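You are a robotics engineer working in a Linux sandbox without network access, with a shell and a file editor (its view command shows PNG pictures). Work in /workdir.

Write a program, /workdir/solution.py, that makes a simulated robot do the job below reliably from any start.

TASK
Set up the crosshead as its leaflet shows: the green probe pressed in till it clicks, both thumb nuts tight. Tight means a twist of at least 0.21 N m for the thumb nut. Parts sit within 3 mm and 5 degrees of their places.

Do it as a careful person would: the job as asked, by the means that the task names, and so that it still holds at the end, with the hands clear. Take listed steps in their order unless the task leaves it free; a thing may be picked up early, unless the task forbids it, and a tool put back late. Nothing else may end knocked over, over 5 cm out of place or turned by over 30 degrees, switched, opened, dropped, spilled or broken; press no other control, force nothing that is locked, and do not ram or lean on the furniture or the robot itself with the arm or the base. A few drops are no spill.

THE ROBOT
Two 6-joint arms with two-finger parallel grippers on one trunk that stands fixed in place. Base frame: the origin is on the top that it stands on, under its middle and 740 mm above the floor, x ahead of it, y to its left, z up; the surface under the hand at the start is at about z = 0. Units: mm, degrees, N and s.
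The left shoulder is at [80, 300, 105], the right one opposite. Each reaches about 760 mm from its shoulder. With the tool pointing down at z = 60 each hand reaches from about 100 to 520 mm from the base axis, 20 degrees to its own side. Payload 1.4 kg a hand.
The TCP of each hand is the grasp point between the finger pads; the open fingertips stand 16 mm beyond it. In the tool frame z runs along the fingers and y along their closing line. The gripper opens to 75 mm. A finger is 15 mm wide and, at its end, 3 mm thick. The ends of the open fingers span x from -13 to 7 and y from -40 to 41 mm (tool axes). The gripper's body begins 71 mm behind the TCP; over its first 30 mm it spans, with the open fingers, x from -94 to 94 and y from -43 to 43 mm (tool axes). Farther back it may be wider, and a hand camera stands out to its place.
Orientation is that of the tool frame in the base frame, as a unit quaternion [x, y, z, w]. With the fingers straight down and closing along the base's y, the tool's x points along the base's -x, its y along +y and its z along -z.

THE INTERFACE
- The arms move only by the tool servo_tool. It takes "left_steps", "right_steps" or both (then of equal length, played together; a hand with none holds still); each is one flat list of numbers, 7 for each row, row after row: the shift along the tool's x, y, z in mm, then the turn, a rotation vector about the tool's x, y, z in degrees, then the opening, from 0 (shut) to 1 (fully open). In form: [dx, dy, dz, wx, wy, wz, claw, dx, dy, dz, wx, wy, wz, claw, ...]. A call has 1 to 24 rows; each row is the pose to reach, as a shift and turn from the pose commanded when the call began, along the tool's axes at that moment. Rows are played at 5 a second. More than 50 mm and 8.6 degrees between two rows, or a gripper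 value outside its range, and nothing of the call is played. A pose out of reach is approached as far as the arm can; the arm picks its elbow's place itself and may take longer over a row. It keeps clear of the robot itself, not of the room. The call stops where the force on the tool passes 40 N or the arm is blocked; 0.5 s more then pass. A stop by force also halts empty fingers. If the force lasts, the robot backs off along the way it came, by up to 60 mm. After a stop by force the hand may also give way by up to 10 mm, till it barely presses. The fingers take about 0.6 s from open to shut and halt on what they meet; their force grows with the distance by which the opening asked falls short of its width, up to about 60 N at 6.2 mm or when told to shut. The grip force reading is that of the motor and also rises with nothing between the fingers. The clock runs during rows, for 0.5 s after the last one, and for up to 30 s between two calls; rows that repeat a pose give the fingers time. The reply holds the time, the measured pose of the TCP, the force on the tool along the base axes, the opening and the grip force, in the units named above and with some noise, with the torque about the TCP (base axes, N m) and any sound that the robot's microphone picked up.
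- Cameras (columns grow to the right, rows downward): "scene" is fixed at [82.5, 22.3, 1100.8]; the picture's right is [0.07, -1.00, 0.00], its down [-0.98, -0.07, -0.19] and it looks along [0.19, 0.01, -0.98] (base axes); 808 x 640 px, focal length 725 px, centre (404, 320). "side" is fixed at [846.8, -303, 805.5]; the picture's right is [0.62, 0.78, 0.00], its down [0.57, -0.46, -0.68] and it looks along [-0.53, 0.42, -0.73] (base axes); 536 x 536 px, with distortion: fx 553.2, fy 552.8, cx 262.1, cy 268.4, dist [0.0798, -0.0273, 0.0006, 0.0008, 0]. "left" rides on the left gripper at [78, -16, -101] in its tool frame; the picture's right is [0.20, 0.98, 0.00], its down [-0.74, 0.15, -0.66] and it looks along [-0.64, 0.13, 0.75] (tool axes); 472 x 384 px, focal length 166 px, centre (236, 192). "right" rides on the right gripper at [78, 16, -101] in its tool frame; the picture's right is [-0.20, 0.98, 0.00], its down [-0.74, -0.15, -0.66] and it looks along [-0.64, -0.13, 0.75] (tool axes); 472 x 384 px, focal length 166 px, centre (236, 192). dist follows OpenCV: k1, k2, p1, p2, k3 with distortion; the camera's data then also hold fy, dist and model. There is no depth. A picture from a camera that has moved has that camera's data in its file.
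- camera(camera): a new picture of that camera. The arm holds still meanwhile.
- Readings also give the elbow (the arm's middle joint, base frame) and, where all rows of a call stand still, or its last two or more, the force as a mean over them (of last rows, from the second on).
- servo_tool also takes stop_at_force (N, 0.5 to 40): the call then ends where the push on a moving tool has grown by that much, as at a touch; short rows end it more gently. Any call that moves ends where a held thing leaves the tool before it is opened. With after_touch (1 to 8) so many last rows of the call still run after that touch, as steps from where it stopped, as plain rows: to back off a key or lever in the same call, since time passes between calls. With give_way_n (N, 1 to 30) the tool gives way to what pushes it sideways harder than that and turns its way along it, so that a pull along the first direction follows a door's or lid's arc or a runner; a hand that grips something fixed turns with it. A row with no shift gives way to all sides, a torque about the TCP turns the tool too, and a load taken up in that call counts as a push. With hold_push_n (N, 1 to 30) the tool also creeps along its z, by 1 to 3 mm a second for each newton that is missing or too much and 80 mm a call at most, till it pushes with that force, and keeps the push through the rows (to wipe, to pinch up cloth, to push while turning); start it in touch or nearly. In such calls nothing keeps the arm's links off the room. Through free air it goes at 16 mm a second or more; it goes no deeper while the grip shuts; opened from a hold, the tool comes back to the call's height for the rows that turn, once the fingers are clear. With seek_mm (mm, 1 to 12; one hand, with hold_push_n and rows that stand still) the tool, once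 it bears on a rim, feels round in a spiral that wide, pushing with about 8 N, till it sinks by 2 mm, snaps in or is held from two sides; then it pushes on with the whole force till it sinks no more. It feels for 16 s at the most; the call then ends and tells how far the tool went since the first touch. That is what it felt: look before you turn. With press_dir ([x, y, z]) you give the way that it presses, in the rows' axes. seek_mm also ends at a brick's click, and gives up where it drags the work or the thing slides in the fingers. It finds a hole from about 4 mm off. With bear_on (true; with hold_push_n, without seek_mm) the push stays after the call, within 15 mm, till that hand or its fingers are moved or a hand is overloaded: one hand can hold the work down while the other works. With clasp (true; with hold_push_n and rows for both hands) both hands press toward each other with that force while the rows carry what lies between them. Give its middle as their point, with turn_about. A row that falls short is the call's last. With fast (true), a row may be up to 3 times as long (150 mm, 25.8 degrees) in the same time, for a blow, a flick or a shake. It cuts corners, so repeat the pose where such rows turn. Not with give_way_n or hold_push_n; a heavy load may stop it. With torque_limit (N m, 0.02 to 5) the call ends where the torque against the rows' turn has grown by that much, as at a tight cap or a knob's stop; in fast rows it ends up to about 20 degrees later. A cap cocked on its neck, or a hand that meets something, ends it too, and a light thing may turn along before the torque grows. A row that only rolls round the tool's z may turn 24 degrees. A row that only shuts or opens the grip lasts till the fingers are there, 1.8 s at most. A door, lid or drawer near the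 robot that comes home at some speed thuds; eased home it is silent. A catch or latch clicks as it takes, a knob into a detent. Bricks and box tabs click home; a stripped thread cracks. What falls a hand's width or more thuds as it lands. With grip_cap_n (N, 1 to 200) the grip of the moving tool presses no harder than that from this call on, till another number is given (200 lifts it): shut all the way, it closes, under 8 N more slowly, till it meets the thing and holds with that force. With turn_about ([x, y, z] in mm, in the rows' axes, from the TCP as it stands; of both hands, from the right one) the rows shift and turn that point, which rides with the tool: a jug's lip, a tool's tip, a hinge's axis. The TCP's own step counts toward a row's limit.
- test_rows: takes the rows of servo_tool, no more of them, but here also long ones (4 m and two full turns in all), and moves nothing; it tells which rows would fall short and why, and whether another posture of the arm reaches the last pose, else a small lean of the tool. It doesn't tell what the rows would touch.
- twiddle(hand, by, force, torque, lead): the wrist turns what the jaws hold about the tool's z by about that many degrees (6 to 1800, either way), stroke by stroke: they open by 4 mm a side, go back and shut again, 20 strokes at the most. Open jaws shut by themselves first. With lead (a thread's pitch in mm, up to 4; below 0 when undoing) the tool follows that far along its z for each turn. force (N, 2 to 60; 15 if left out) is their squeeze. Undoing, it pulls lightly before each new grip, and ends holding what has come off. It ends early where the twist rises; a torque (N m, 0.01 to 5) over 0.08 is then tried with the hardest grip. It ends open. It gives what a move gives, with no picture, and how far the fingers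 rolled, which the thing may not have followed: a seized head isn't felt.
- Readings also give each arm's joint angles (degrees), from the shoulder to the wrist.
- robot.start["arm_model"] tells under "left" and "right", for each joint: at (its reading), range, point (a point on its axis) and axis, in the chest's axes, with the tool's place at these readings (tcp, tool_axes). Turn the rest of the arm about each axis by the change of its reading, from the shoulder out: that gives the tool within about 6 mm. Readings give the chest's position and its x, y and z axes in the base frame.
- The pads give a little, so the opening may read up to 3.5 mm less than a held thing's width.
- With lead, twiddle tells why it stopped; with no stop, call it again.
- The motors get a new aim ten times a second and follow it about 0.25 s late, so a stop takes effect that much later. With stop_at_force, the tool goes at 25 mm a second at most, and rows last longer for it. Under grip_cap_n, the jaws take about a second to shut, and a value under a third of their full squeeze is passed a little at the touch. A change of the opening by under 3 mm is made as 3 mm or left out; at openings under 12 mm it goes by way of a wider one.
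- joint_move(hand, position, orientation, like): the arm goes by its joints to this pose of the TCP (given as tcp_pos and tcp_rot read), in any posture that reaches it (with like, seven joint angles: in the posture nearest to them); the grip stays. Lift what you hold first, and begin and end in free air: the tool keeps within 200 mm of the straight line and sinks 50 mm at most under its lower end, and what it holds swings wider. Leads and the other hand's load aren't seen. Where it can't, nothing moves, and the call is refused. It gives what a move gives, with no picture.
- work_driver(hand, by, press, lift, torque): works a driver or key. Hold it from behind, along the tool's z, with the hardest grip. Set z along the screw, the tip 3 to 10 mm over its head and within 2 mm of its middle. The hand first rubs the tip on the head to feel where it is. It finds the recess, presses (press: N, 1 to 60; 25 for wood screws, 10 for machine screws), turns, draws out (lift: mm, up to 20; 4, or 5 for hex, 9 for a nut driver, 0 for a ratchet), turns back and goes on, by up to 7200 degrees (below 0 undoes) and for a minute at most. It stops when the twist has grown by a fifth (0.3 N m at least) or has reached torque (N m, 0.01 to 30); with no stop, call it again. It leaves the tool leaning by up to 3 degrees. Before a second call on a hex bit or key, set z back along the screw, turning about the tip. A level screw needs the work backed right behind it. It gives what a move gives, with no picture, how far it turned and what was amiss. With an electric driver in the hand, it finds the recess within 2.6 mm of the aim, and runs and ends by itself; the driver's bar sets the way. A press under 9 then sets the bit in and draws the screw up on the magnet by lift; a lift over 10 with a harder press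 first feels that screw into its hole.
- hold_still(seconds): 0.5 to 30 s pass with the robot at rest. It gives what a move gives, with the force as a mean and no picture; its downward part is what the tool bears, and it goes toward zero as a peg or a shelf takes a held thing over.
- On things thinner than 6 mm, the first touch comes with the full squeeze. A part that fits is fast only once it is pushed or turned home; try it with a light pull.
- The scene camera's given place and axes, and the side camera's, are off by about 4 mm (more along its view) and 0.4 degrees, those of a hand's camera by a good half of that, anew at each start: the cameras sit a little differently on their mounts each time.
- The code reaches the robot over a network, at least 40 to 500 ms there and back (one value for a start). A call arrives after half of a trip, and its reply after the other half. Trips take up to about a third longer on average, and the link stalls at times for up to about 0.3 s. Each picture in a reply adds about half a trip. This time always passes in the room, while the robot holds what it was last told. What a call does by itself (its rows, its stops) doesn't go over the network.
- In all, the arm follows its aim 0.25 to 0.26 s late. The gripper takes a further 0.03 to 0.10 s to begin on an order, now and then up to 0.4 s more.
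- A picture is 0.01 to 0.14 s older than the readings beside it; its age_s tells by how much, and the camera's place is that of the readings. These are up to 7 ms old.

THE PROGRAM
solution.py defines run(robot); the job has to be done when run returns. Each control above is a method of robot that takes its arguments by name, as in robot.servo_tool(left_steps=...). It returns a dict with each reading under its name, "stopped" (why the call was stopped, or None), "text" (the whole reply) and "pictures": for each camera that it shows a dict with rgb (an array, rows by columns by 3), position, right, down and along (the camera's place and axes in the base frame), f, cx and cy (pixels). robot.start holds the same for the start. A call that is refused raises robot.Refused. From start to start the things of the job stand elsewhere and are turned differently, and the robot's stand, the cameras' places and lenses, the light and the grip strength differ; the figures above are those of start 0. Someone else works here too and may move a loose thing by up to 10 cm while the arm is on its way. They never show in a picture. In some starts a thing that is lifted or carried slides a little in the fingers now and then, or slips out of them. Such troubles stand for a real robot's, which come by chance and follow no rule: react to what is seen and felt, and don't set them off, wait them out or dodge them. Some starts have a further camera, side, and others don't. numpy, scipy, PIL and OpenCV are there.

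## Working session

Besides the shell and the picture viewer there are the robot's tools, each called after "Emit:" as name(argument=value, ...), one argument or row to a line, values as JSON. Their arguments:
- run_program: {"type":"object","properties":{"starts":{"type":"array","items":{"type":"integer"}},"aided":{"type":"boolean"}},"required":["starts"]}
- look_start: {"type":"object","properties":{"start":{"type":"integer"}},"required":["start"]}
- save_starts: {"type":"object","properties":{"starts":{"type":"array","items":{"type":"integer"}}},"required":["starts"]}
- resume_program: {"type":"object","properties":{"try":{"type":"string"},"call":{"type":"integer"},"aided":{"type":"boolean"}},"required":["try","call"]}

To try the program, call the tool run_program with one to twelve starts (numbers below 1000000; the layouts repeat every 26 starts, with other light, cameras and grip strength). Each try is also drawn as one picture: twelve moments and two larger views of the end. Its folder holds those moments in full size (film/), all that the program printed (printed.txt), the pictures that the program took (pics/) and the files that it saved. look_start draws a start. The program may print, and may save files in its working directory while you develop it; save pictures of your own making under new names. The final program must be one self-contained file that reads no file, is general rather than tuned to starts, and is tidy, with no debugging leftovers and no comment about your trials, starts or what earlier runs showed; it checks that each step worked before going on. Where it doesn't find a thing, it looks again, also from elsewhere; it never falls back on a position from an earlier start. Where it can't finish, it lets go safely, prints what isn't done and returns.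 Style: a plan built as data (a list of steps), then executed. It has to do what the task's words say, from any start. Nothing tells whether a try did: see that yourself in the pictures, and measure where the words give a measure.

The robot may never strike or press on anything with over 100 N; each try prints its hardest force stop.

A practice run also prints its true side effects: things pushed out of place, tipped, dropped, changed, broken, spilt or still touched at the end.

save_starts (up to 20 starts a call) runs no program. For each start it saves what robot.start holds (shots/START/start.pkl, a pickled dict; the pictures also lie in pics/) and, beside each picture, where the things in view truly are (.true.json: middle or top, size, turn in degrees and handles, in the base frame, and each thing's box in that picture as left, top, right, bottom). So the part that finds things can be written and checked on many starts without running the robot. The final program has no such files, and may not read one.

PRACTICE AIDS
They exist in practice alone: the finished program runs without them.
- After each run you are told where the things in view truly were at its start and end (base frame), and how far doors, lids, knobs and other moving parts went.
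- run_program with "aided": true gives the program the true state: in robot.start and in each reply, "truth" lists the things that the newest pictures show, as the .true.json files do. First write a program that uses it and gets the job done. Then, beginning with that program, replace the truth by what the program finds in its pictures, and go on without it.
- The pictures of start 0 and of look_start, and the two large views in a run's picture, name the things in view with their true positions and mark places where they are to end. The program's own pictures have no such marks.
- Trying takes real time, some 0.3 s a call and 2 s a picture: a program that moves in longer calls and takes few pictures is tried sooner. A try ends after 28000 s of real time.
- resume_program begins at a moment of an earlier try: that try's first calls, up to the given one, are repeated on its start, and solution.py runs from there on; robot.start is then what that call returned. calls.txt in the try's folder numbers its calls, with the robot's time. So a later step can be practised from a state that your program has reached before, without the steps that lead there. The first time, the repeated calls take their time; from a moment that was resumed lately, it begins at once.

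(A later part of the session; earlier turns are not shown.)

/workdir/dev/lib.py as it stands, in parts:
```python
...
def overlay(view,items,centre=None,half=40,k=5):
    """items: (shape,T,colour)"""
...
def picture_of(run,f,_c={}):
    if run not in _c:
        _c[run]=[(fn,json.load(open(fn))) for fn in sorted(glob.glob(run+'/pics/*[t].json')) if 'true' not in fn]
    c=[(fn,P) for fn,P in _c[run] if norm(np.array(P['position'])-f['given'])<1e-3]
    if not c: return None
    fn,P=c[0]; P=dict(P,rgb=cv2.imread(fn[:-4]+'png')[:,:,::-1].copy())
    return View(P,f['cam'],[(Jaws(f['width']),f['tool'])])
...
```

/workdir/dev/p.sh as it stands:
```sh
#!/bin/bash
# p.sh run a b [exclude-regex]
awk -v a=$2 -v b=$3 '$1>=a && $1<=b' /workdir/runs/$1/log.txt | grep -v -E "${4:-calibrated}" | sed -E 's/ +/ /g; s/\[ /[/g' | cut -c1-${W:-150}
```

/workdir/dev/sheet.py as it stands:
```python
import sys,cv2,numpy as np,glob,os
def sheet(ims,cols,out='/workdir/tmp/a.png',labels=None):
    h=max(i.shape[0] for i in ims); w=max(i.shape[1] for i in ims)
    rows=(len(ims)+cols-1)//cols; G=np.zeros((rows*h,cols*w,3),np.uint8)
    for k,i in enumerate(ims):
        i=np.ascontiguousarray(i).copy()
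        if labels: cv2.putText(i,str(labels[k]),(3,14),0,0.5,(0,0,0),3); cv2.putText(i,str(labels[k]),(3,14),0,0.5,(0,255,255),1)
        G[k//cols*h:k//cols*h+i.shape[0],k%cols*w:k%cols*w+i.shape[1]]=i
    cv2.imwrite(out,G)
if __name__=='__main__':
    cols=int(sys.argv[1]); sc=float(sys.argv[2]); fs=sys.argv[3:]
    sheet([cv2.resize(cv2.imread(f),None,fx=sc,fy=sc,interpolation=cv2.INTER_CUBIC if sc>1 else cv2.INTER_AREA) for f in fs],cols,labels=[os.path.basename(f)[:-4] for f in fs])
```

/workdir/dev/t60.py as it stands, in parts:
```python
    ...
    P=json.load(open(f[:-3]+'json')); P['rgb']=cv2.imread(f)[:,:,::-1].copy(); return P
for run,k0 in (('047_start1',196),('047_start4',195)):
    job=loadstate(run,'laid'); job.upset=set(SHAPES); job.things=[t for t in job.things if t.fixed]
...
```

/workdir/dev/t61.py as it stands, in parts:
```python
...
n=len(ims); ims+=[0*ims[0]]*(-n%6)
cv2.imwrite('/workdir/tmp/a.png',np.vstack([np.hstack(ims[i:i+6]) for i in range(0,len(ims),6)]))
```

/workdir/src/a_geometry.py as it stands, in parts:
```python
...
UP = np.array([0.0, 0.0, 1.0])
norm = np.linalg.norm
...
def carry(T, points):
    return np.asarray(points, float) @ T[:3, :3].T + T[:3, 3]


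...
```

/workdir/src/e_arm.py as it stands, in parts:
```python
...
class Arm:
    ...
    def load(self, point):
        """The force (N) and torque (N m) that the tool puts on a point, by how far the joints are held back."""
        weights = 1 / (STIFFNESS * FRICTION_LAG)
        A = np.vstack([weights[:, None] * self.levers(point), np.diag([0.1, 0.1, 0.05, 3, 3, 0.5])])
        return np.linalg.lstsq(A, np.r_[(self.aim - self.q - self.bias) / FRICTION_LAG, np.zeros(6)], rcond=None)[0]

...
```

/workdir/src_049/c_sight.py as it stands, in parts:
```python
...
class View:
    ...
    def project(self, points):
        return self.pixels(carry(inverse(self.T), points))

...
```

```bash
cd /workdir; cat dev/lib.py; cat dev/t62.py; W=170 dev/p.sh 051_start148 790 900 "sank|above|peck" | head -120
```

```text
import glob as _g, sys as _s
_s.path.insert(0,'/workdir/dev')
for _f in sorted(_g.glob('/workdir/src/*.py')): exec(compile(open(_f).read(),_f,'exec'))
def dbg(*a): pass
def dbg_fit(*a): pass
import pickle, json, os, glob, time
from sheet import sheet
from x1 import truth, start, loadlog, loadpics
np.set_printoptions(precision=2,suppress=True,linewidth=200)
def overlay(view,items,centre=None,half=40,k=5):
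    """items: (shape,T,colour)"""
    c=view.project(carry(items[0][1],UP*items[0][0].height/2)) if centre is None else centre
    M=np.array([[k,0,k*(half-c[0])],[0,k,k*(half-c[1])]],float)
    im=cv2.warpAffine((255*(np.clip(view.rgb,0,255)/255)**.75).astype(np.uint8)[:,:,::-1].copy(),M,(int(2*half*k),int(2*half*k)),flags=cv2.INTER_CUBIC)
    for sh,T,col in items:
        o=Outline(view,sh,T,[(a,b) for a,b,_ in items if b is not T])
        if len(o.points):
            for p in o.at(T)[0]@M[:,:2].T+M[:,2]: cv2.circle(im,tuple(np.round(p*4).astype(int)),5,col,-1,cv2.LINE_AA,2)
    return im
def loadstate(run,k,s=None):
    import re
    s=int(re.search(r'start(\d+)',run).group(1)) if s is None else s
    import types
    class R: pass
    try: R.start=start(s)
    except Exception: R.start=None
    R.Refused=Exception
    R.test_rows=staticmethod(lambda **k:{'text':''})
    d=dict(SHAPES,BLOCK=BLOCK,RACK=RACK,POST=POST,LEAFLET=LEAFLET,ARM_BASE=ARM_BASE,robot=R,reply=R.start,table=None)
    G=globals()
    class U(pickle.Unpickler):
        def persistent_load(s,k): return d[k]
        def find_class(s,m,n): return G[n] if n in G and n in('Job','Arm','Thing','Chain','Sighting','Seat','Shape','Hold','Step') else super().find_class(m,n)
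    return U(open(f'/workdir/runs/{run}/state_{k}.pkl','rb')).load()[0]
def picture_of(run,f,_c={}):
    if run not in _c:
        _c[run]=[(fn,json.load(open(fn))) for fn in sorted(glob.glob(run+'/pics/*[t].json')) if 'true' not in fn]
    c=[(fn,P) for fn,P in _c[run] if norm(np.array(P['position'])-f['given'])<1e-3]
    if not c: return None
    fn,P=c[0]; P=dict(P,rgb=cv2.imread(fn[:-4]+'png')[:,:,::-1].copy())
    return View(P,f['cam'],[(Jaws(f['width']),f['tool'])])
def angle(a, b): return float(np.degrees(np.arctan2(norm(np.cross(a, b)), a @ b)))
from lib import *
import sys
def identify(view,maps,thing,hiders,mode):
    found=[]
    offsets=lattice(range(-24,25,2),range(-24,25,2),[0])
    for tilt in (0,*[t for t in TUMBLES[thing.kind] if t<180]):
        tries=[]
        for yaw in range(0,360,10) if tilt else (0,):
            T=flat(*thing.centre[:2],yaw)@resting(thing.kind,tilt)
            outline,poses=Outline(view,thing.shape,T,hiders),pose(p=offsets)@T
            if len(outline.points)>=12:
                scores=outline.scores(poses,1.5)
                tries.append((scores.max(),poses[scores.argmax()]))
        fits=[]
        for s,T in sorted(tries,key=lambda t:-t[0])[:mode]:
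            f=fit_shape(view,thing.shape,T,np.array([5,5,5,1,1,6]),level(T),others=hiders)
            f=fit_shape(view,thing.shape,f.T,np.array([5,5,5,1,1,6]),level(f.T),others=hiders,reaches=(2,1.5))
            fits.append((f.agreement,f.count,tilt,bearing(f.T[:,2]),s,f))
        if fits: found+=sorted(fits,key=lambda f:-f[0])[:1]
        if tilt and thing.kind in('die','carrier') and fits:
            b=found[-1]; o=[f for f in fits if abs(wrap(f[3]-b[3]))>90]
            if o: found.append(max(o,key=lambda f:f[0]))
    return found
for run in sys.argv[1:]:
    F=pickle.load(open(f'/workdir/runs/{run}/fits.pkl','rb'))
    for f in F:
        kind=f['tag'].split()[-1]
        if not f['tag'].startswith('view') or kind=='nut': continue
        v=picture_of('/workdir/runs/'+run,f)
        th=Thing(kind,SHAPES[kind],shifted(f['T'],(8,-9,0)))
        for mode in (36,):
            t0=time.time(); r=identify(v,colour_maps(v),th,[],mode)
            b=max(r,key=lambda f:f[0]) if r else None
            print(f['i'],f['tag'],'true t%d y%d a%.2f'%(angle(f['T'][:3,2],UP),bearing(f['T'][:,2]),f['agree']),'|',' | '.join(('*' if x is b else '')+'a%.2f n%d t%d y%d s%.2f'%x[:5] for x in r),'%.1fs'%(time.time()-t0))
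790 t1343 at grasp [0.38 -0.03 -1.11 -0.06 -0.06 0.02] [0.3 -0.3 -0.3]
791 t1344 shut 27.20 60.00 [0.05 0.37 -0.24 -0.12 -0.16 -0.18] [1.08 -0.23 0.82]
793 t1346 TRUTH thumb nut [437. -200. 26.] 1
793 t1346 #225 grip nut agree 0.93 n 29
794 t1348 STOPPED stopped in row 6 (right hand): the held thing left the tool; the commanded pose is now the measured one
794 t1348 KEY servo_tool heard thud
794 t1348 TROUBLE the nut slipped out of the fingers
797 t1353 anchored False [10.38 24.8 57.66 84.36 90.61 21.08] [10.46 24.58 57.42 84.56 90.73 21.02]
798 t1357 swept right [-74.68 -35.35 88.53 80.77 89.95 -0. ] [-0.42 -0.3 -0.08 0.03 0.07 -0.31] [0.88 0.79 -1.33] False
799 t1358 anchored False [0.37 -15.18 56.78 -29.98 90.31 0.1 ] [0.39 -15.2 56.79 -29.87 90.14 -0.02]
800 t1363 swept left [-75. -35.06 88.05 80.73 89.51 -0.09] [-0.23 -0.04 0.07 0.39 0.05 0.01] [1.5 0.33 0.52] False
801 t1363 found 1 of 1 ('nut', 0.9, [408.0, -241.0])
802 t1371 swept left [-0.12 -14.84 56.55 -29.48 90.28 0.22] [0.29 0.18 0.14 -0.64 -0.08 -0.18] [0.39 0.95 0.41] False
803 t1375 swept right [2.11 13.12 75.67 69.49 82.33 -15.47] [0.31 0.47 -0.26 0.08 -0.07 -0.31] [-0.04 -1.67 3.19] False
804 t1375 examined nut 0.86 [404.07 -241.61 0. ] 0.00 0.00
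805 t1379 swept right [-5.84 10.12 90.59 61.18 56.52 -60.18] [-0.09 -0.28 0.15 -0.28 -0.21 0.11] [-0.71 -1.13 -1.22] False
806 t1379 examined nut 0.81 [406.76 -243.54 0. ] 0.00 0.00
806 t1379 hold nut right 12.14 tilt -2 [-1.02 0. 5.83] -46 bank -0.17
807 t1395 swept right [-2.37 19.68 84.39 82.82 93.41 45.49] [-0.04 0.08 0.03 0.15 0.31 0.14] [0.88 1.84 0.55] False
808 t1395 #226 locate nut agree 0.83 n 41
808 t1395 sighted nut [402.28 -239.26 -0.67] [402.11 -239.23 -0.01] 0.79
809 t1397 swept right [4.79 32.46 82.11 72.77 92.39 52.99] [0.21 0.5 0.07 -0.15 -0.33 -0.01] [-0.24 -1.34 1.2 ] False
810 t1397 #227 locate nut agree 0.73 n 49
810 t1397 sighted nut [404.51 -239.81 -3.85] [403.81 -237.25 -0.01] 0.48
816 t1406 at grasp [0.01 0.09 -3.31 -0.46 -0.24 -0.26] [1.4 -0.4 7.8]
817 t1407 shut 0.00 46.40 [-0.31 -5.42 -3.17 0.88 -0.24 0.04] [1.38 -0.84 6.42]
817 t1407 TROUBLE the fingers missed the nut
820 t1415 swept right [-75.06 -34.71 88.44 80.88 89.46 0.05] [-0.2 -0.16 0.02 0.1 0.13 -0.36] [1.79 -0.96 -2.76] False
821 t1420 swept left [-74.68 -34.95 88.01 80.7 90.26 0.11] [-0.48 -0.21 0.35 0.27 -0.42 -0.35] [0.62 1.1 0.63] False
822 t1420 TRUTH thumb nut [412. -267. 7.] 180
822 t1420 found 1 of 1 ('nut', 0.9, [408.0, -263.0])
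823 t1428 swept left [-0.38 -15.16 57.37 -30.26 89.62 0.15] [0.43 0.37 -0.41 0. -0.09 -0.5 ] [-0.12 -0.14 -0.49] False
824 t1432 swept right [-0.39 15.23 82.69 60.97 81.33 -18.5 ] [0.04 0.17 -0.37 0.24 -0.14 0.02] [2.04 0.51 -1.63] False
825 t1432 examined nut 0.82 [405.02 -263.23 0. ] 0.00 0.00
826 t1436 swept right [3.36 -2.72 98.16 64.84 96.2 23.34] [0.13 -0.44 0.22 0.04 0.21 0.23] [-0.79 -0.39 -0.98] False
827 t1436 examined nut 0.80 [404.5 -261.62 0. ] 0.00 0.00
827 t1436 hold nut right 8.88 tilt 15 [-0.32 0. 6.92] -75 20 bank 0.00
828 t1441 swept right [4.36 31.3 64.71 78.91 103.03 79.92] [0.05 0.79 -1.02 0.85 0.1 0.24] [-0.26 0. 1.52] False
829 t1441 #228 locate nut agree 0.81 n 57
829 t1441 sighted nut [407.14 -259.94 -2.34] [407.89 -258.74 -0.03] 0.81
830 t1444 swept right [6.01 18.05 101.11 56.82 103.18 81.49] [0.05 -0.21 -0.23 0.21 -0.13 0.39] [0.14 -0.5 -1.48] False
831 t1444 #229 locate nut agree 0.83 n 45
831 t1444 sighted nut [406.19 -258.75 -1.83] [405.85 -256.74 -0.01] 0.80
836 t1451 at grasp [-0.71 0.39 -0.36 -0.16 -0.31 0.02] [1.1 -1.1 2.7]
837 t1452 shut 28.30 60.00 [-1.45 -4.39 0.37 0.95 -0.28 -0.44] [-1.4 -0.91 1.27]
839 t1454 TRUTH thumb nut [407. -270. 25.] 177
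839 t1454 #230 grip nut agree 0.60 n 62
840 t1456 swept right [6.18 17.03 99.14 61.65 103.52 81.6 ] [0.11 -0.16 -0.85 0.76 -0.72 0.22] [-1.11 -0.21 -2.16] True
841 t1462 swept right [17.51 -3.87 93.99 73.12 87.76 -1.44] [0.18 -0.26 0.19 -0.43 -0.16 -0.15] [-1.5 1.06 1.15] True
842 t1462 TRUTH thumb nut [329. -214. 170.] 178
842 t1462 #231 locate block agree 0.84 n 117
842 t1462 #232 locate block agree 0.86 n 117
842 t1462 #233 grip nut agree 0.47 n 60
842 t1462 #234 slid nut agree 0.67 n 64
844 t1465 TRUTH thumb nut [330. -214. 160.] 177
844 t1465 #235 locate block agree 0.87 n 117
849 t1471 TRUTH thumb nut [329. -212. 157.] 177
849 t1471 #236 locate block agree 0.91 n 116
849 t1471 stopped at [-1.07 3.98 10.16] [0.21 -0.11]
849 t1471 #237 grip nut agree 0.64 n 56
849 t1471 slid [-1.11 4.66 0.69]
856 t1479 TRUTH thumb nut [331. -216. 157.] 177
856 t1479 #238 locate block agree 0.86 n 116
856 t1479 stopped at [-0.52 -0.06 10.7 ] [-0.05 0.16]
856 t1479 #239 grip nut agree 0.66 n 59
856 t1479 slid [-0.18 0.16 0.7 ]
863 t1487 #240 locate block agree 0.84 n 117
863 t1487 stopped at [-0.02 1.03 10.39] [-0.06 -0. ]
863 t1487 #241 grip nut agree 0.67 n 55
863 t1487 slid [-0.17 1.43 0.7 ]
869 t1495 TRUTH thumb nut [335. -216. 157.] 178
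869 t1495 #242 locate block agree 0.89 n 116
869 t1495 stopped at [0.18 -0.49 11.09] [-0.25 -0.07]
869 t1495 #243 grip nut agree 0.60 n 54
869 t1495 slid [3.15 -0.45 0.72]
875 t1502 #244 locate block agree 0.87 n 122
875 t1502 stopped at [-1.49 0.3 10.76] [-0.09 0.1 ]
875 t1502 #245 grip nut agree 0.60 n 55
875 t1502 slid [-1.46 0.38 0.7 ]
881 t1509 #246 locate block agree 0.86 n 122
881 t1509 stopped at [-0.72 1.12 10.7 ] [-0.17 0.04]
881 t1509 #247 grip nut agree 0.59 n 53
881 t1509 slid [-0.79 1.13 0.7 ]
887 t1516 #248 locate block agree 0.88 n 126
887 t1516 stopped at [-0.41 -0.32 10.79] [-0.13 0.16]
887 t1516 #249 grip nut agree 0.57 n 55
887 t1516 slid [-0.4 -0.28 0.7 ]
893 t1524 #250 locate block agree 0.87 n 122
893 t1524 stopped at [2.85 0.4 10.36] [0.12 0.22]
893 t1524 #251 grip nut agree 0.58 n 52
893 t1524 slid [2.6 0.48 0.69]
900 t1532 TRUTH thumb nut [330. -219. 157.] 178
900 t1532 #252 locate block agree 0.87 n 129
900 t1532 stopped at [-2.52 -0.95 11.02] [0.25 0.12]
900 t1532 #253 grip nut agree 0.60 n 52
900 t1532 slid [-2.17 -1.08 0.71]
```

```bash
cd /workdir/dev; cat > t63.py <<'E'
from lib import *
ims=[]
for run,ids in (('051_start148',(221,222,223,224,226,227,228,229,230,233)),('047_start1',(53,55,57))):
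    F={f['i']:f for f in pickle.load(open(f'/workdir/runs/{run}/fits.pkl','rb'))}
    for i in ids:
        f=F[i]; v=picture_of('/workdir/runs/'+run,f)
        print(run,i,f['tag'],f['agree'],norm(v.T[:3,3]-f['T'][:3,3]),v.T[2,3])
        im=overlay(v,[],v.project(carry(f['T'],7*UP)),30,5)
        cv2.putText(im,f"{i} {f['tag']}",(3,15),0,.5,(255,255,255))
        ims.append(im)
while len(ims)%5: ims.append(0*ims[0])
cv2.imwrite('/workdir/tmp/a.png',np.vstack([np.hstack(ims[i:i+5]) for i in range(0,len(ims),5)]))
E
python t63.py
```

```text
051_start148 221 locate block 0.9704665881825754 292.38365375392175 279.81936680238334
051_start148 222 locate block 0.9476144777796474 291.0175225206466 277.76561809023576
051_start148 223 inspect nut 0.8688524590163934 164.9369208173909 277.76561809023576
051_start148 224 locate nut 1.0 168.51391693033534 159.07442848644476
051_start148 226 locate nut 0.8292682926829268 231.2870408021747 217.12755018095993
051_start148 227 locate nut 0.7346938775510204 170.76558523907508 144.90021662658822
051_start148 228 locate nut 0.8070175438596491 231.01629526718733 196.15498107612922
051_start148 229 locate nut 0.8298531338678075 162.99302654499772 120.48071973185273
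051_start148 230 grip nut 0.6036342774021629 146.1504764100891 116.32907077016495
051_start148 233 grip nut 0.4656053459106738 145.91916522052801 262.6352582650031
047_start1 53 view nut 0.9 220.88520202324804 184.3231121768947
047_start1 55 view nut 0.9 224.1602663749221 143.33192803224534
047_start1 57 view nut 0.6578947368421053 229.63996505213726 223.2107023914758
```

View /workdir/tmp/a.png

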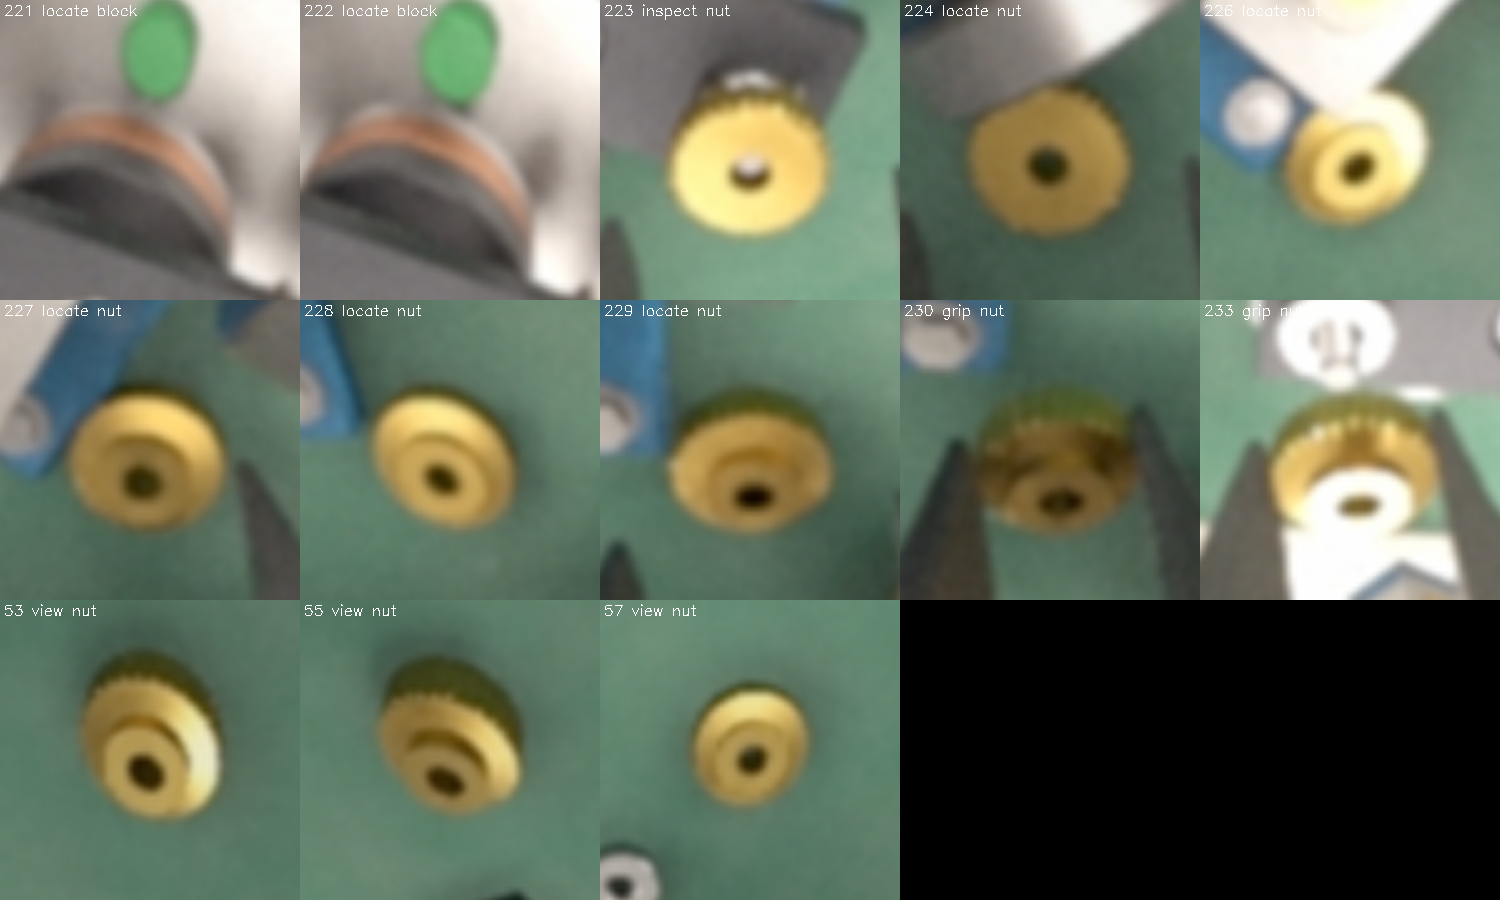

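```bash
cd /workdir; cat dev/e8.py; cat dev/e10.py; for r in runs/046_* runs/047_* runs/048_*; do python - <<E
import pickle,numpy as np
try:
    F=pickle.load(open('$r/fits.pkl','rb'))
    print('$r',[(f['i'],f['tag'],round(float(np.degrees(np.arccos(np.clip(f['T'][2,2],-1,1)))))) for f in F if f['tag'].startswith('view')])
except Exception as e: print('$r',e)
E
done
```

```text
def _lay(job,thing,tilt,lo,hi,spare=12):
    global grips
    orig=grips; kind=thing.kind
    def g(kind,fine,seating,flat_out):
        t=np.arange(lo,hi+1,2.5); return grasp(kind,np.zeros(3),t,0),np.abs(t-lo)/2
    grips=g
    try: hold=job.best_hold([thing],None,False)
    finally: grips=orig
    if not hold: dbg('NOHOLD',kind,tilt); return False
    job.take(hold); arm=hold.arm; rise=45
    places=job.free_places(thing); places=places[norm(places-arm.chain.base,axis=1)<600][:40]
    rests=[resting(kind,tilt-d)@flat(0,0,y) for y in (0,180) for d in range(0,spare+1,4)]
    rests=(pose(about(2,np.arange(0,360,20.0)))[:,None]@rests).reshape(-1,4,4)
    stands=pose(p=places[:,None])@rests
    costs=rate(arm,stands@inverse(arm.grip),GRIPS[kind][0]+8,rise,job.others(thing))
    costs+=np.abs(np.degrees(np.arccos(stands[...,2,2]))-tilt)*2
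    if np.isinf(costs.min()): dbg('NOPLACE',kind,tilt); job.set_down(arm); return False
    o=stands[costs<costs.min()+3]; T=o[np.random.default_rng(1).integers(len(o))]
    job.travel(arm,raised(T,rise)@inverse(arm.grip))
    arm.settle(raised(T,10)@inverse(arm.grip),arm.grip[:3,3])
    arm.line(raised(T,-2)@inverse(arm.grip),2,free=False)
    arm.bear(carry(arm.pose,TIP*UP)*(1,1,0),1.5)
    thing.T=flat(*carry(T,thing.shape.middle)[:2],bearing(T[:,2]))@resting(kind,tilt); job.let_go(arm,kind,rise); dbg('LAID',kind,tilt,T[:3,3]); return True
def devrun(robot):
    job=Job(robot)
    for k in range(5): job.perform(PLAN[k])
    odd=int(abs(job.block.place[1])>150)
    todo=[('guider',118),('sleeve',79),('die',90),('carrier',90),('nut',90),('ring',90),('collar',90)] if odd else [('die',180),('sleeve',180),('carrier',180),('nut',180),('guider',90)]
    for kind,tilt in todo:
        try:
            thing=min(job.loose(kind),key=lambda t:min(abs(norm(t.place-a.chain.base)-400) for a in job.arms))
            if _lay(job,thing,TUMBLES[kind][0],-35,-20) and tilt>90: _lay(job,thing,tilt,*((-120,-100) if tilt==180 else (-80,-60)),24 if tilt==180 else 4)
        except Trouble as e:
            dbg('TROUBLE',e); job.free_hands()
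    job.handled=set(SHAPES); _dump(job,'laid')
    for v in job.overviews(): pass
    for t in [t for t in job.things if not t.fixed and lying(t.T)]:
        arm=min(job.arms,key=lambda a:abs(norm(t.place-a.chain.base)-400)); job.clear_way(arm)
        q=job.viewpoints(arm,t.centre,(130,170))
        for k in np.random.default_rng(2).permutation(len(q))[:3]:
            try: job.move(arm,q[k],75); v=arm.look(); dbg_fit('view '+t.kind,v,t.shape,job.locate(arm,v,t,14),[])
            except Trouble as e: dbg('TROUBLE',e)
    job.clear_way(); _dump(job,'end')
_run0=Insertion.run; _dropped=set()
def _run1(self):
    kind=self.seat.kind
    if kind in ('heater','probe','guider') and kind not in _dropped:
        _dropped.add(kind); arm=self.arm
        goal=arm.posture(self.aim(0,0,self.seat.rise))
        way=route(arm,goal,self.job.others(arm.held)); q0=arm.q
        share=0.45 if len(way)<3 else 0.8
        arm.sweep([q0+share*(way[0]-q0)]); dbg('DROP',kind,arm.foot); arm.held=None; arm.opening=50
        arm.sweep([q0+(share+0.15)*(way[0]-q0)])
        raise Trouble('dropped')
    _run0(self)
Insertion.run=_run1
def devrun(robot):
    job=Job(robot)
    for k in (0,1,2,3,4,5,6,10,14,15): dbg('RESULT',k,job.perform(PLAN[k]))
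    job.clear_way()
runs/046_start1 []
runs/046_start4 []
runs/047_start1 [(41, 'view carrier', 90), (43, 'view carrier', 90), (45, 'view carrier', 90), (47, 'view sleeve', 79), (49, 'view sleeve', 79), (51, 'view sleeve', 79), (53, 'view nut', 180), (55, 'view nut', 180), (57, 'view nut', 180)]
runs/047_start4 [(37, 'view carrier', 90), (39, 'view carrier', 90), (41, 'view carrier', 90), (43, 'view guider', 118), (45, 'view guider', 118), (47, 'view guider', 118), (49, 'view sleeve', 79), (51, 'view sleeve', 79), (53, 'view sleeve', 79), (55, 'view die', 90), (57, 'view die', 90), (59, 'view die', 90), (61, 'view ring', 90), (63, 'view ring', 90), (65, 'view ring', 90)]
runs/048_start4 []
```

```bash
cd /workdir; grep -E "LAID|NOHOLD|NOPLACE|TROUBLE| hold " runs/046_start1/log.txt runs/047_start1/log.txt | cut -c1-170; echo; grep -h -E "slipped" runs/0[3-5]*_start*/log.txt | awk '{print $5}' | sort | uniq -c; cat src/e_arm.py
```

```text
runs/046_start1/log.txt:32 t80 hold die left 0.72 tilt 48 [ 4.28  0.   14.56] 20 bank 0.00
runs/046_start1/log.txt:42 t95 NOPLACE die 90
runs/046_start1/log.txt:52 t111 hold sleeve right 1.71 tilt 45 [ 3.89  0.   35.89] 60 bank -0.00
runs/046_start1/log.txt:73 t155 TROUBLE the right hand was held back
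runs/046_start1/log.txt:86 t178 hold carrier left 0.77 tilt 40 [ 3.08  0.   11.54] 0 bank -0.00
runs/046_start1/log.txt:101 t205 NOPLACE carrier 90
runs/046_start1/log.txt:111 t220 hold nut right 1.24 tilt 40 [3.08 0.   9.04] -260 bank 0.00
runs/046_start1/log.txt:127 t248 NOPLACE nut 90
runs/046_start1/log.txt:139 t266 hold guider right 1.24 tilt 48 [ 4.28  0.   16.06] 90 bank -0.00
runs/046_start1/log.txt:150 t284 NOPLACE guider 90
runs/047_start1/log.txt:32 t82 hold die left 3.50 tilt -33 [-3.58  0.   14.53] -240 bank 0.00
runs/047_start1/log.txt:53 t125 LAID die 90 [123.56 -11.15  15.84]
runs/047_start1/log.txt:54 t125 hold die left 14.69 tilt -100 [-7.06  0.    9.58] -120 bank 0.00
runs/047_start1/log.txt:56 t128 TROUBLE the die is not where it was seen
runs/047_start1/log.txt:58 t132 hold sleeve left 2.77 tilt -35 [-3.92  0.   36.3 ] 80 bank -0.00
runs/047_start1/log.txt:79 t170 LAID sleeve 79 [389.63 420.    20.78]
runs/047_start1/log.txt:79 t170 NOHOLD sleeve 180
runs/047_start1/log.txt:79 t170 hold carrier left 8.03 tilt -25 [-2.62  0.   11.17] -250 bank 0.00
runs/047_start1/log.txt:100 t209 LAID carrier 90 [161.87  19.4   25.37]
runs/047_start1/log.txt:100 t209 hold carrier left 12.45 tilt -102 [-7.08  0.   14.63] -80 bank 0.00
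runs/047_start1/log.txt:110 t225 NOPLACE carrier 180
runs/047_start1/log.txt:123 t244 hold nut left 4.79 tilt -30 [-3.25  0.    9.25] -190 bank 0.00
runs/047_start1/log.txt:139 t276 LAID nut 90 [226.43  -2.34  13.84]
runs/047_start1/log.txt:139 t276 hold nut right 3.90 tilt -118 [-6.27  0.    8.12] -20 bank 0.00
runs/047_start1/log.txt:161 t322 LAID nut 180 [250.34 -28.1   17.59]
runs/047_start1/log.txt:166 t322 hold guider left 11.34 tilt -33 [-3.58  0.   16.03] 20 bank 0.00
runs/047_start1/log.txt:183 t362 TROUBLE the left hand was held back

      3 carrier
      5 die
      4 guider
      1 heater
      4 nut
      4 plate
      4 ring
      1 sleeve
# ---------------------------------------------------------------- moving an arm

FRICTION_LAG = 0.2  # degrees by which a joint trails its command
STIFFNESS = np.radians([80, 80, 80, 10, 10, 10])  # N m for each degree between a joint and its command
MIDDLE = np.array([30.0, 5, 85, 70, 90, 0])
SAG = np.array([0, 0.015, 0.008, 0, -0.012, 0])  # share by which a joint truly turns more than its motor
MODEL_SPREAD = np.array([2.0] * 6 + [8, 8, 4, 0.7, 0.7, 1] + [0.25] * 3 + [0.005, 0.01, 0.01, 0.01, 0.01, 0.005])


class Trouble(Exception):
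    """A step did not go as planned."""


@dataclass
class Sighting:
    """A thing's pose in the hand camera's frame, kept for calibrating the arm."""

    q: np.ndarray
    landmark: Thing
    seen: np.ndarray
    weight: np.ndarray


class Arm:
    """One arm. Postures are the motors' angles; poses are where the tool truly is."""

    def __init__(self, robot, side, both):
        self.robot, self.side, self.both, self.chain = robot, side, both, Chain(robot.start, side)
        self.offsets, self.gains, self.stand, self.sightings = np.zeros(6), 1 + SAG, np.eye(4), []
        self.bias, self.strain = np.zeros(6), np.zeros(6)
        self.opening, self.held, self.grip, self.sounds = OPENING, None, None, set()
        self.failures = []
        self.read(robot.start)
        self.aim, self.guessing = self.q, False
        camera = camera_pose(robot.start["pictures"][side])
        self.mount = self.given_mount = inverse(self.pose) @ camera
        self.eye = carry(inverse(self.given), camera[:3, 3])

    def read(self, reply):
        self.reply = reply
        self.given = pose(Rotation.from_quat(reply[f"{self.side}_tcp_rot"]).as_matrix(), reply[f"{self.side}_tcp_pos"])
        q = np.array(reply[f"{self.side}_joint angles"])[MOVING_JOINTS]
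        back = inverse(self.chain.forward(q))
        J = untwist(back @ self.chain.forward(q + 0.01 * np.eye(6))).T / 0.01
        self.q = q + np.linalg.solve(J.T @ J + np.eye(6), J.T @ untwist(back @ self.given))
        self.width = reply[f"{self.side}_width"]
        self.listen(reply)
        self.force = np.array(reply.get(f"{self.side}_mean force", reply[f"{self.side}_contact_force"]))

    def listen(self, reply):
        self.sounds |= set(re.findall("[a-z]+", str(reply.get("heard", ""))))

    @property
    def pose(self):
        return self.forward(self.q)

    @property
    def foot(self):
        """The middle of the held part's underside."""
        return carry(self.pose, self.grip[:3, 3])

    @property
    def give(self):
        """By how many degrees the joints may yield to what the arm carries."""
        return 5.0 if self.held and self.held.shape.radius > 20 else 2.0

    @property
    def doubt(self):
        """The extra room that the arm needs while it is hardly calibrated."""
        return max(28 - 14 * len(self.sightings), 0)

    def joints(self, q):
        """The joints' true angles for the motors' angles."""
        return MIDDLE + (q - MIDDLE) * self.gains + self.offsets

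    def forward(self, q):
        return self.stand @ self.chain.forward(self.joints(q))

    def posture(self, T):
        return MIDDLE + (self.chain.backward(inverse(self.stand) @ T) - self.offsets - MIDDLE) / self.gains

    def spheres(self, q, opening, load=None):
        """Spheres round the forearm, the hand and points that it carries, for many postures."""
        _, elbow, wrist, T = self.chain.links(self.joints(q))
        local = Jaws(opening).spheres(self.chain.sign)
        if load is not None:
            local = np.vstack([local, np.c_[load, np.zeros(len(load))]])
        hand = local[:, :3] @ np.swapaxes(T[..., :3, :3], -1, -2) + T[..., None, :3, 3]
        fore = elbow[..., None, :] + np.linspace(0, 1, 5)[:, None] * (wrist - elbow)[..., None, :]
        centres = carry(self.stand, np.concatenate([hand, fore], -2))
        radii = np.broadcast_to(np.r_[local[:, 3], [48] * 5][:, None], centres.shape[:-1] + (1,))
        return np.concatenate([centres, radii], -1)

    def body(self, q):
        """The spheres of the arm with its fingers and its load as they are now."""
        if self.held:
            return self.spheres(q, self.width, carry(self.grip, self.held.shape.hull))
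        return self.spheres(q, self.opening)

    def rows(self, aims):
        rows = untwist(inverse(self.chain.forward(self.aim)) @ self.chain.forward(aims))
        return {f"{self.side}_steps": np.c_[rows, np.full(len(rows), self.opening / OPENING)].ravel().tolist()}

    def reaches(self, T):
        """Whether the robot lets the hand come down to a pose, with a little to spare."""
        inward = unit((self.chain.base - T[:3, 3]) * (1, 1, 0))
        q = self.posture(np.array([raised(T, 50), raised(T, 25), T, shifted(T, 7 * inward - 4 * UP)])) + self.bias
        if self.chain.self_gap(q).min() > 35:
            return True
        aims = np.vstack([np.linspace(self.aim, q[0], 12)[1:-1], q])
        return not np.isnan(aims).any() and "fall short" not in self.robot.test_rows(**self.rows(aims))["text"]

    def reachable(self, postures):
        if np.isnan(postures).any():
            raise Trouble(f"the {self.side} arm does not reach there")
        return postures

    def paced(self, aims, pace):
        """The postures, with more put between those that lie too far apart for one row."""
        aims = np.vstack([self.aim, aims])
        poses = self.chain.forward(aims)
        steps = untwist(inverse(poses[:-1]) @ poses[1:])
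        counts = np.maximum(norm(steps[:, :3], axis=1) / 44, norm(steps[:, 3:], axis=1) / 8) // pace + 1
        return np.vstack([np.linspace(a, b, int(count) + 1)[1:] for a, b, count in zip(aims, aims[1:], counts)])

    def play(self, aims, **options):
        """Commands the motors through postures; returns why the robot stopped, if it did."""
        aims = np.clip(self.reachable(aims), *(self.chain.range + [[0.3], [-0.3]]))
        aims = self.paced(aims, 3 if options.get("fast") else 1)
        for first in range(0, len(aims), 24):
            chunk = aims[first:first + 24]
            self.read(self.robot.servo_tool(**self.rows(chunk), **options))
            self.aim = chunk[-1]
            if stop := self.reply["stopped"] or next((key for key in self.reply if "out of reach" in key), None):
                for arm in self.both if self.reply["stopped"] else [self]:
                    arm.aim, arm.strain, arm.guessing = arm.q + arm.bias, np.zeros(6), True
                if self.held and "left the tool" in stop:
                    kind, self.held = self.held.kind, None
                    raise Trouble(f"the {kind} slipped out of the fingers")
                return stop
        return None

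    def anchor(self):
        """After a stop the command is only guessed; a move in joint space that goes nowhere makes it known again."""
        if not self.guessing:
            return
        self.aim = self.q + self.bias
        T = self.chain.forward(self.aim)
        with contextlib.suppress(self.robot.Refused):
            self.read(self.robot.joint_move(
                hand=self.side, position=T[:3, 3].tolist(), like=np.insert(self.aim, 2, 0).tolist(),
                orientation=Rotation.from_matrix(T[:3, :3]).as_quat().tolist()))
            self.guessing = False
        dbg("anchored", self.guessing, self.q, self.aim)

    def follow(self, postures, free=True, **options):
        """Runs through postures, leading each joint by what friction and load hold it back."""
        aims = []
        for step, q in zip(np.diff([self.q, *self.reachable(postures)], axis=0), postures):
            self.strain = np.clip(self.strain + 0.7 * step, -FRICTION_LAG, FRICTION_LAG)
            aims.append(q + self.bias + self.strain)
        stop = self.play(aims, **options)
        if free and not stop and not self.guessing and self.chain.slack(aims[-1]) > 0.5:
            self.bias = np.clip(self.bias + 0.6 * (postures[-1] - self.q), -self.give, self.give)
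        return stop

    def sweep(self, waypoints):
        """Moves smoothly through postures in free air."""
        self.anchor()
        corners, bias = np.array([self.q, *waypoints]), self.bias
        fine = np.vstack([np.linspace(a, b, 40, endpoint=False) for a, b in zip(corners, corners[1:])] + [corners[-1]])
        poses = self.chain.forward(fine)
        steps = untwist(inverse(poses[:-1]) @ poses[1:])
        rows = np.r_[0, np.cumsum(np.maximum(norm(steps[:, :3], axis=1) / 36, norm(steps[:, 3:], axis=1) / 7.5))]
        ticks = np.arange(1, int(rows[-1]) + 4)
        speeds = np.minimum(np.minimum(ticks / 2, ticks[::-1] / 3), 1)
        marks = np.cumsum(speeds) / speeds.sum() * rows[-1]
        stop = self.follow(np.array([np.interp(marks, rows, joint) for joint in fine.T]).T)
        dbg("swept", self.side, self.q, self.aim - self.q, self.pose[:3, 3] - self.forward(corners[-1])[:3, 3], self.held is not None)
        lag = corners[-1] - self.q
        if np.abs(lag).max() > (2 if stop else 2 + self.give):
            self.bias, low, high = bias, self.chain.low, self.chain.high
            stalled = (np.abs(lag) > 4) & ((np.abs(lag) > 3).sum() == 1)
            self.chain.high = np.where(stalled & (lag > 0) & (self.q > high - 16), np.minimum(self.q, high), high)
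            self.chain.low = np.where(stalled & (lag < 0) & (self.q < low + 16), np.maximum(self.q, low), low)
            raise Trouble(f"the {self.side} arm fell short: {stop or 'it was held back'}")

    def line(self, T, step=10.0, rest=0, **options):
        """Moves the tool straight to a pose, by `step` mm a row."""
        start = self.pose
        d = untwist(inverse(start) @ T)
        count = int(max(norm(d[:3]) / step, norm(d[3:]) / 5)) + 1
        poses = np.array([between(start, T, min(k / count, 1)) for k in range(1, count + 1 + rest)])
        return self.follow(self.posture(poses), **options)

    def withdraw(self, height):
        """Raises the fingertips straight up, leaning the hand outward as far as the joints need it."""
        tip = carry(self.pose, TIP * UP)
        across = unit(np.cross(tip - self.chain.base, UP))
        leans = Rotation.from_rotvec(np.arange(0, 31, 2.0)[:, None] * across, degrees=True).as_matrix()
        poses = np.array([raised(turned(self.pose, R, tip), height) for R in leans])
        able = self.chain.slack(self.posture(poses)) > min(2.5, self.chain.slack(self.q) - 0.5)
        if able.any():
            self.line(poses[able.argmax()], 8)
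        elif height > 12:
            self.withdraw(height - 10)

    def settle(self, T, point=(0, 0, TIP), tolerance=0.8):
        """Repeats a move until a point of the tool lies about where the pose puts it."""
        bias = self.bias
        for tries_left in range(4, -1, -1):
            miss = norm((carry(self.pose, point) - carry(T, point)) * (1, 1, 0.6))
            if miss < (tolerance * (1.6 - 0.15 * tries_left) if tries_left else 3.5):
                return
            if not tries_left or self.line(T):
                break
        self.bias = bias
        raise Trouble(f"the {self.side} hand was held back")

    def levers(self, point):
        """How a point that rides with the tool moves (m) and turns (rad) with each joint (rad)."""
        moved = self.forward(self.q + 0.01 * np.eye(6)) @ inverse(self.pose)
        turns = Rotation.from_matrix(moved[:, :3, :3]).as_rotvec()
        return np.c_[((moved @ np.r_[point, 1])[:, :3] - point) / 1000, turns] / np.radians(0.01)

    def bear(self, point, down=0.0, torque=0.0, rows=3):
        """Bears down on a point and twists clockwise about it, and lets go of all other strain."""
        aim = self.q + self.bias + self.levers(point) @ (0, 0, -down, 0, 0, -torque) / STIFFNESS
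        self.strain = np.zeros(6)
        return self.play(np.linspace(self.aim, aim, max(rows, int(np.abs(aim - self.aim).max() / 2)) + 1)[1:])

    def load(self, point):
        """The force (N) and torque (N m) that the tool puts on a point, by how far the joints are held back."""
        weights = 1 / (STIFFNESS * FRICTION_LAG)
        A = np.vstack([weights[:, None] * self.levers(point), np.diag([0.1, 0.1, 0.05, 3, 3, 0.5])])
        return np.linalg.lstsq(A, np.r_[(self.aim - self.q - self.bias) / FRICTION_LAG, np.zeros(6)], rcond=None)[0]

    def set_opening(self, opening, **options):
        self.opening = float(np.clip(opening, 0, OPENING))
        self.play([self.aim], **options)

    def look(self):
        """A view from the hand's camera, taken anew if the arm had not yet come to rest."""
        for _ in range(3):
            reply = self.robot.camera(camera=self.side)
            picture = reply["pictures"][self.side]
            self.listen(reply)
            if norm(carry(self.given, self.eye) - picture["position"]) < 2.5:
                break
            dbg("unsteady", carry(self.given, self.eye) - picture["position"])
            self.read(self.robot.hold_still(seconds=0.5))
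        else:
            self.eye = carry(inverse(self.given), picture["position"])
        return View(picture, self.pose @ self.mount, [(Jaws(self.width), self.pose)])

    def find_mount(self, view):
        """Places the camera on the hand by where the fingertips show in its picture."""
        view.T, hiders, view.hiders = self.given_mount, view.hiders, []
        guesses = pose(p=np.array(list(itertools.product(range(-7, 8), range(-6, 7), (-4, 0, 4))), float))
        fit = search_shape(view, Fingertips(self.width), np.eye(4), np.array([3, 3, 3, 0, 0, 0]), guesses)
        if fit.agreement > 0.85:
            self.mount = self.given_mount = inverse(fit.T) @ self.given_mount
        view.T, view.hiders = self.pose @ self.mount, hiders
        return fit.agreement > 0.85

    def calibrate(self, view, landmark, fit):
        """Fits the joints' offsets and the arm's stand to all that its camera has seen."""
        eye = carry(inverse(fit.pivot), view.T[:3, 3])
        doubt = np.linalg.inv(fit.information + 1e-3 * np.eye(6))
        doubt += np.diag([0.3] * 3 + [0.2 if landmark.kind == "block" else 30] * 3) ** 2
        doubt[:3, :3] += np.outer(eye, eye) * (0.2 / landmark.shape.radius) ** 2
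        weight = np.linalg.cholesky(np.linalg.inv(doubt)).T
        self.sightings.append(Sighting(self.q, landmark, inverse(view.T) @ fit.pivot, weight))

        marks = list(dict.fromkeys(s.landmark for s in self.sightings))
        index = [marks.index(s.landmark) for s in self.sightings]
        q, seen, weights = (np.array([getattr(s, k) for s in self.sightings]) for k in ("q", "seen", "weight"))
        places = np.array([s.landmark.T for s in self.sightings])
        play = np.array([(0.01,) * 3 if m.kind == "block" else (8, 8, 0.5) for m in marks])
        foot = pose(p=self.chain.base)

        def errors(x):
            offsets, stand, lean, gains, moves = np.split(x * np.r_[MODEL_SPREAD, play.ravel()], (6, 12, 15, 21))
            self.offsets, self.gains = offsets, 1 + SAG + gains
            self.stand, self.mount = foot @ twist(stand) @ inverse(foot), twist([0, 0, 0, *lean]) @ self.given_mount
            misses = untwist(inverse(self.forward(q) @ self.mount @ seen) @ pose(p=moves.reshape(-1, 3)[index]) @ places)
            misses = (weights @ misses[..., None])[..., 0]
            return np.r_[(misses / (1 + (misses ** 2).sum(1, keepdims=True) / 25) ** 0.25).ravel(), x]

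        errors(least_squares(errors, np.zeros(len(MODEL_SPREAD) + play.size), method="lm", xtol=1e-4).x)
        view.T, view.hiders = self.pose @ self.mount, [(Jaws(self.width), self.pose)]
        if len(self.sightings) == 6:
            low, high = self.chain.range + [[-2], [2]] - self.offsets
            self.chain.low, self.chain.high = np.maximum(self.chain.low, low), np.minimum(self.chain.high, high)
```

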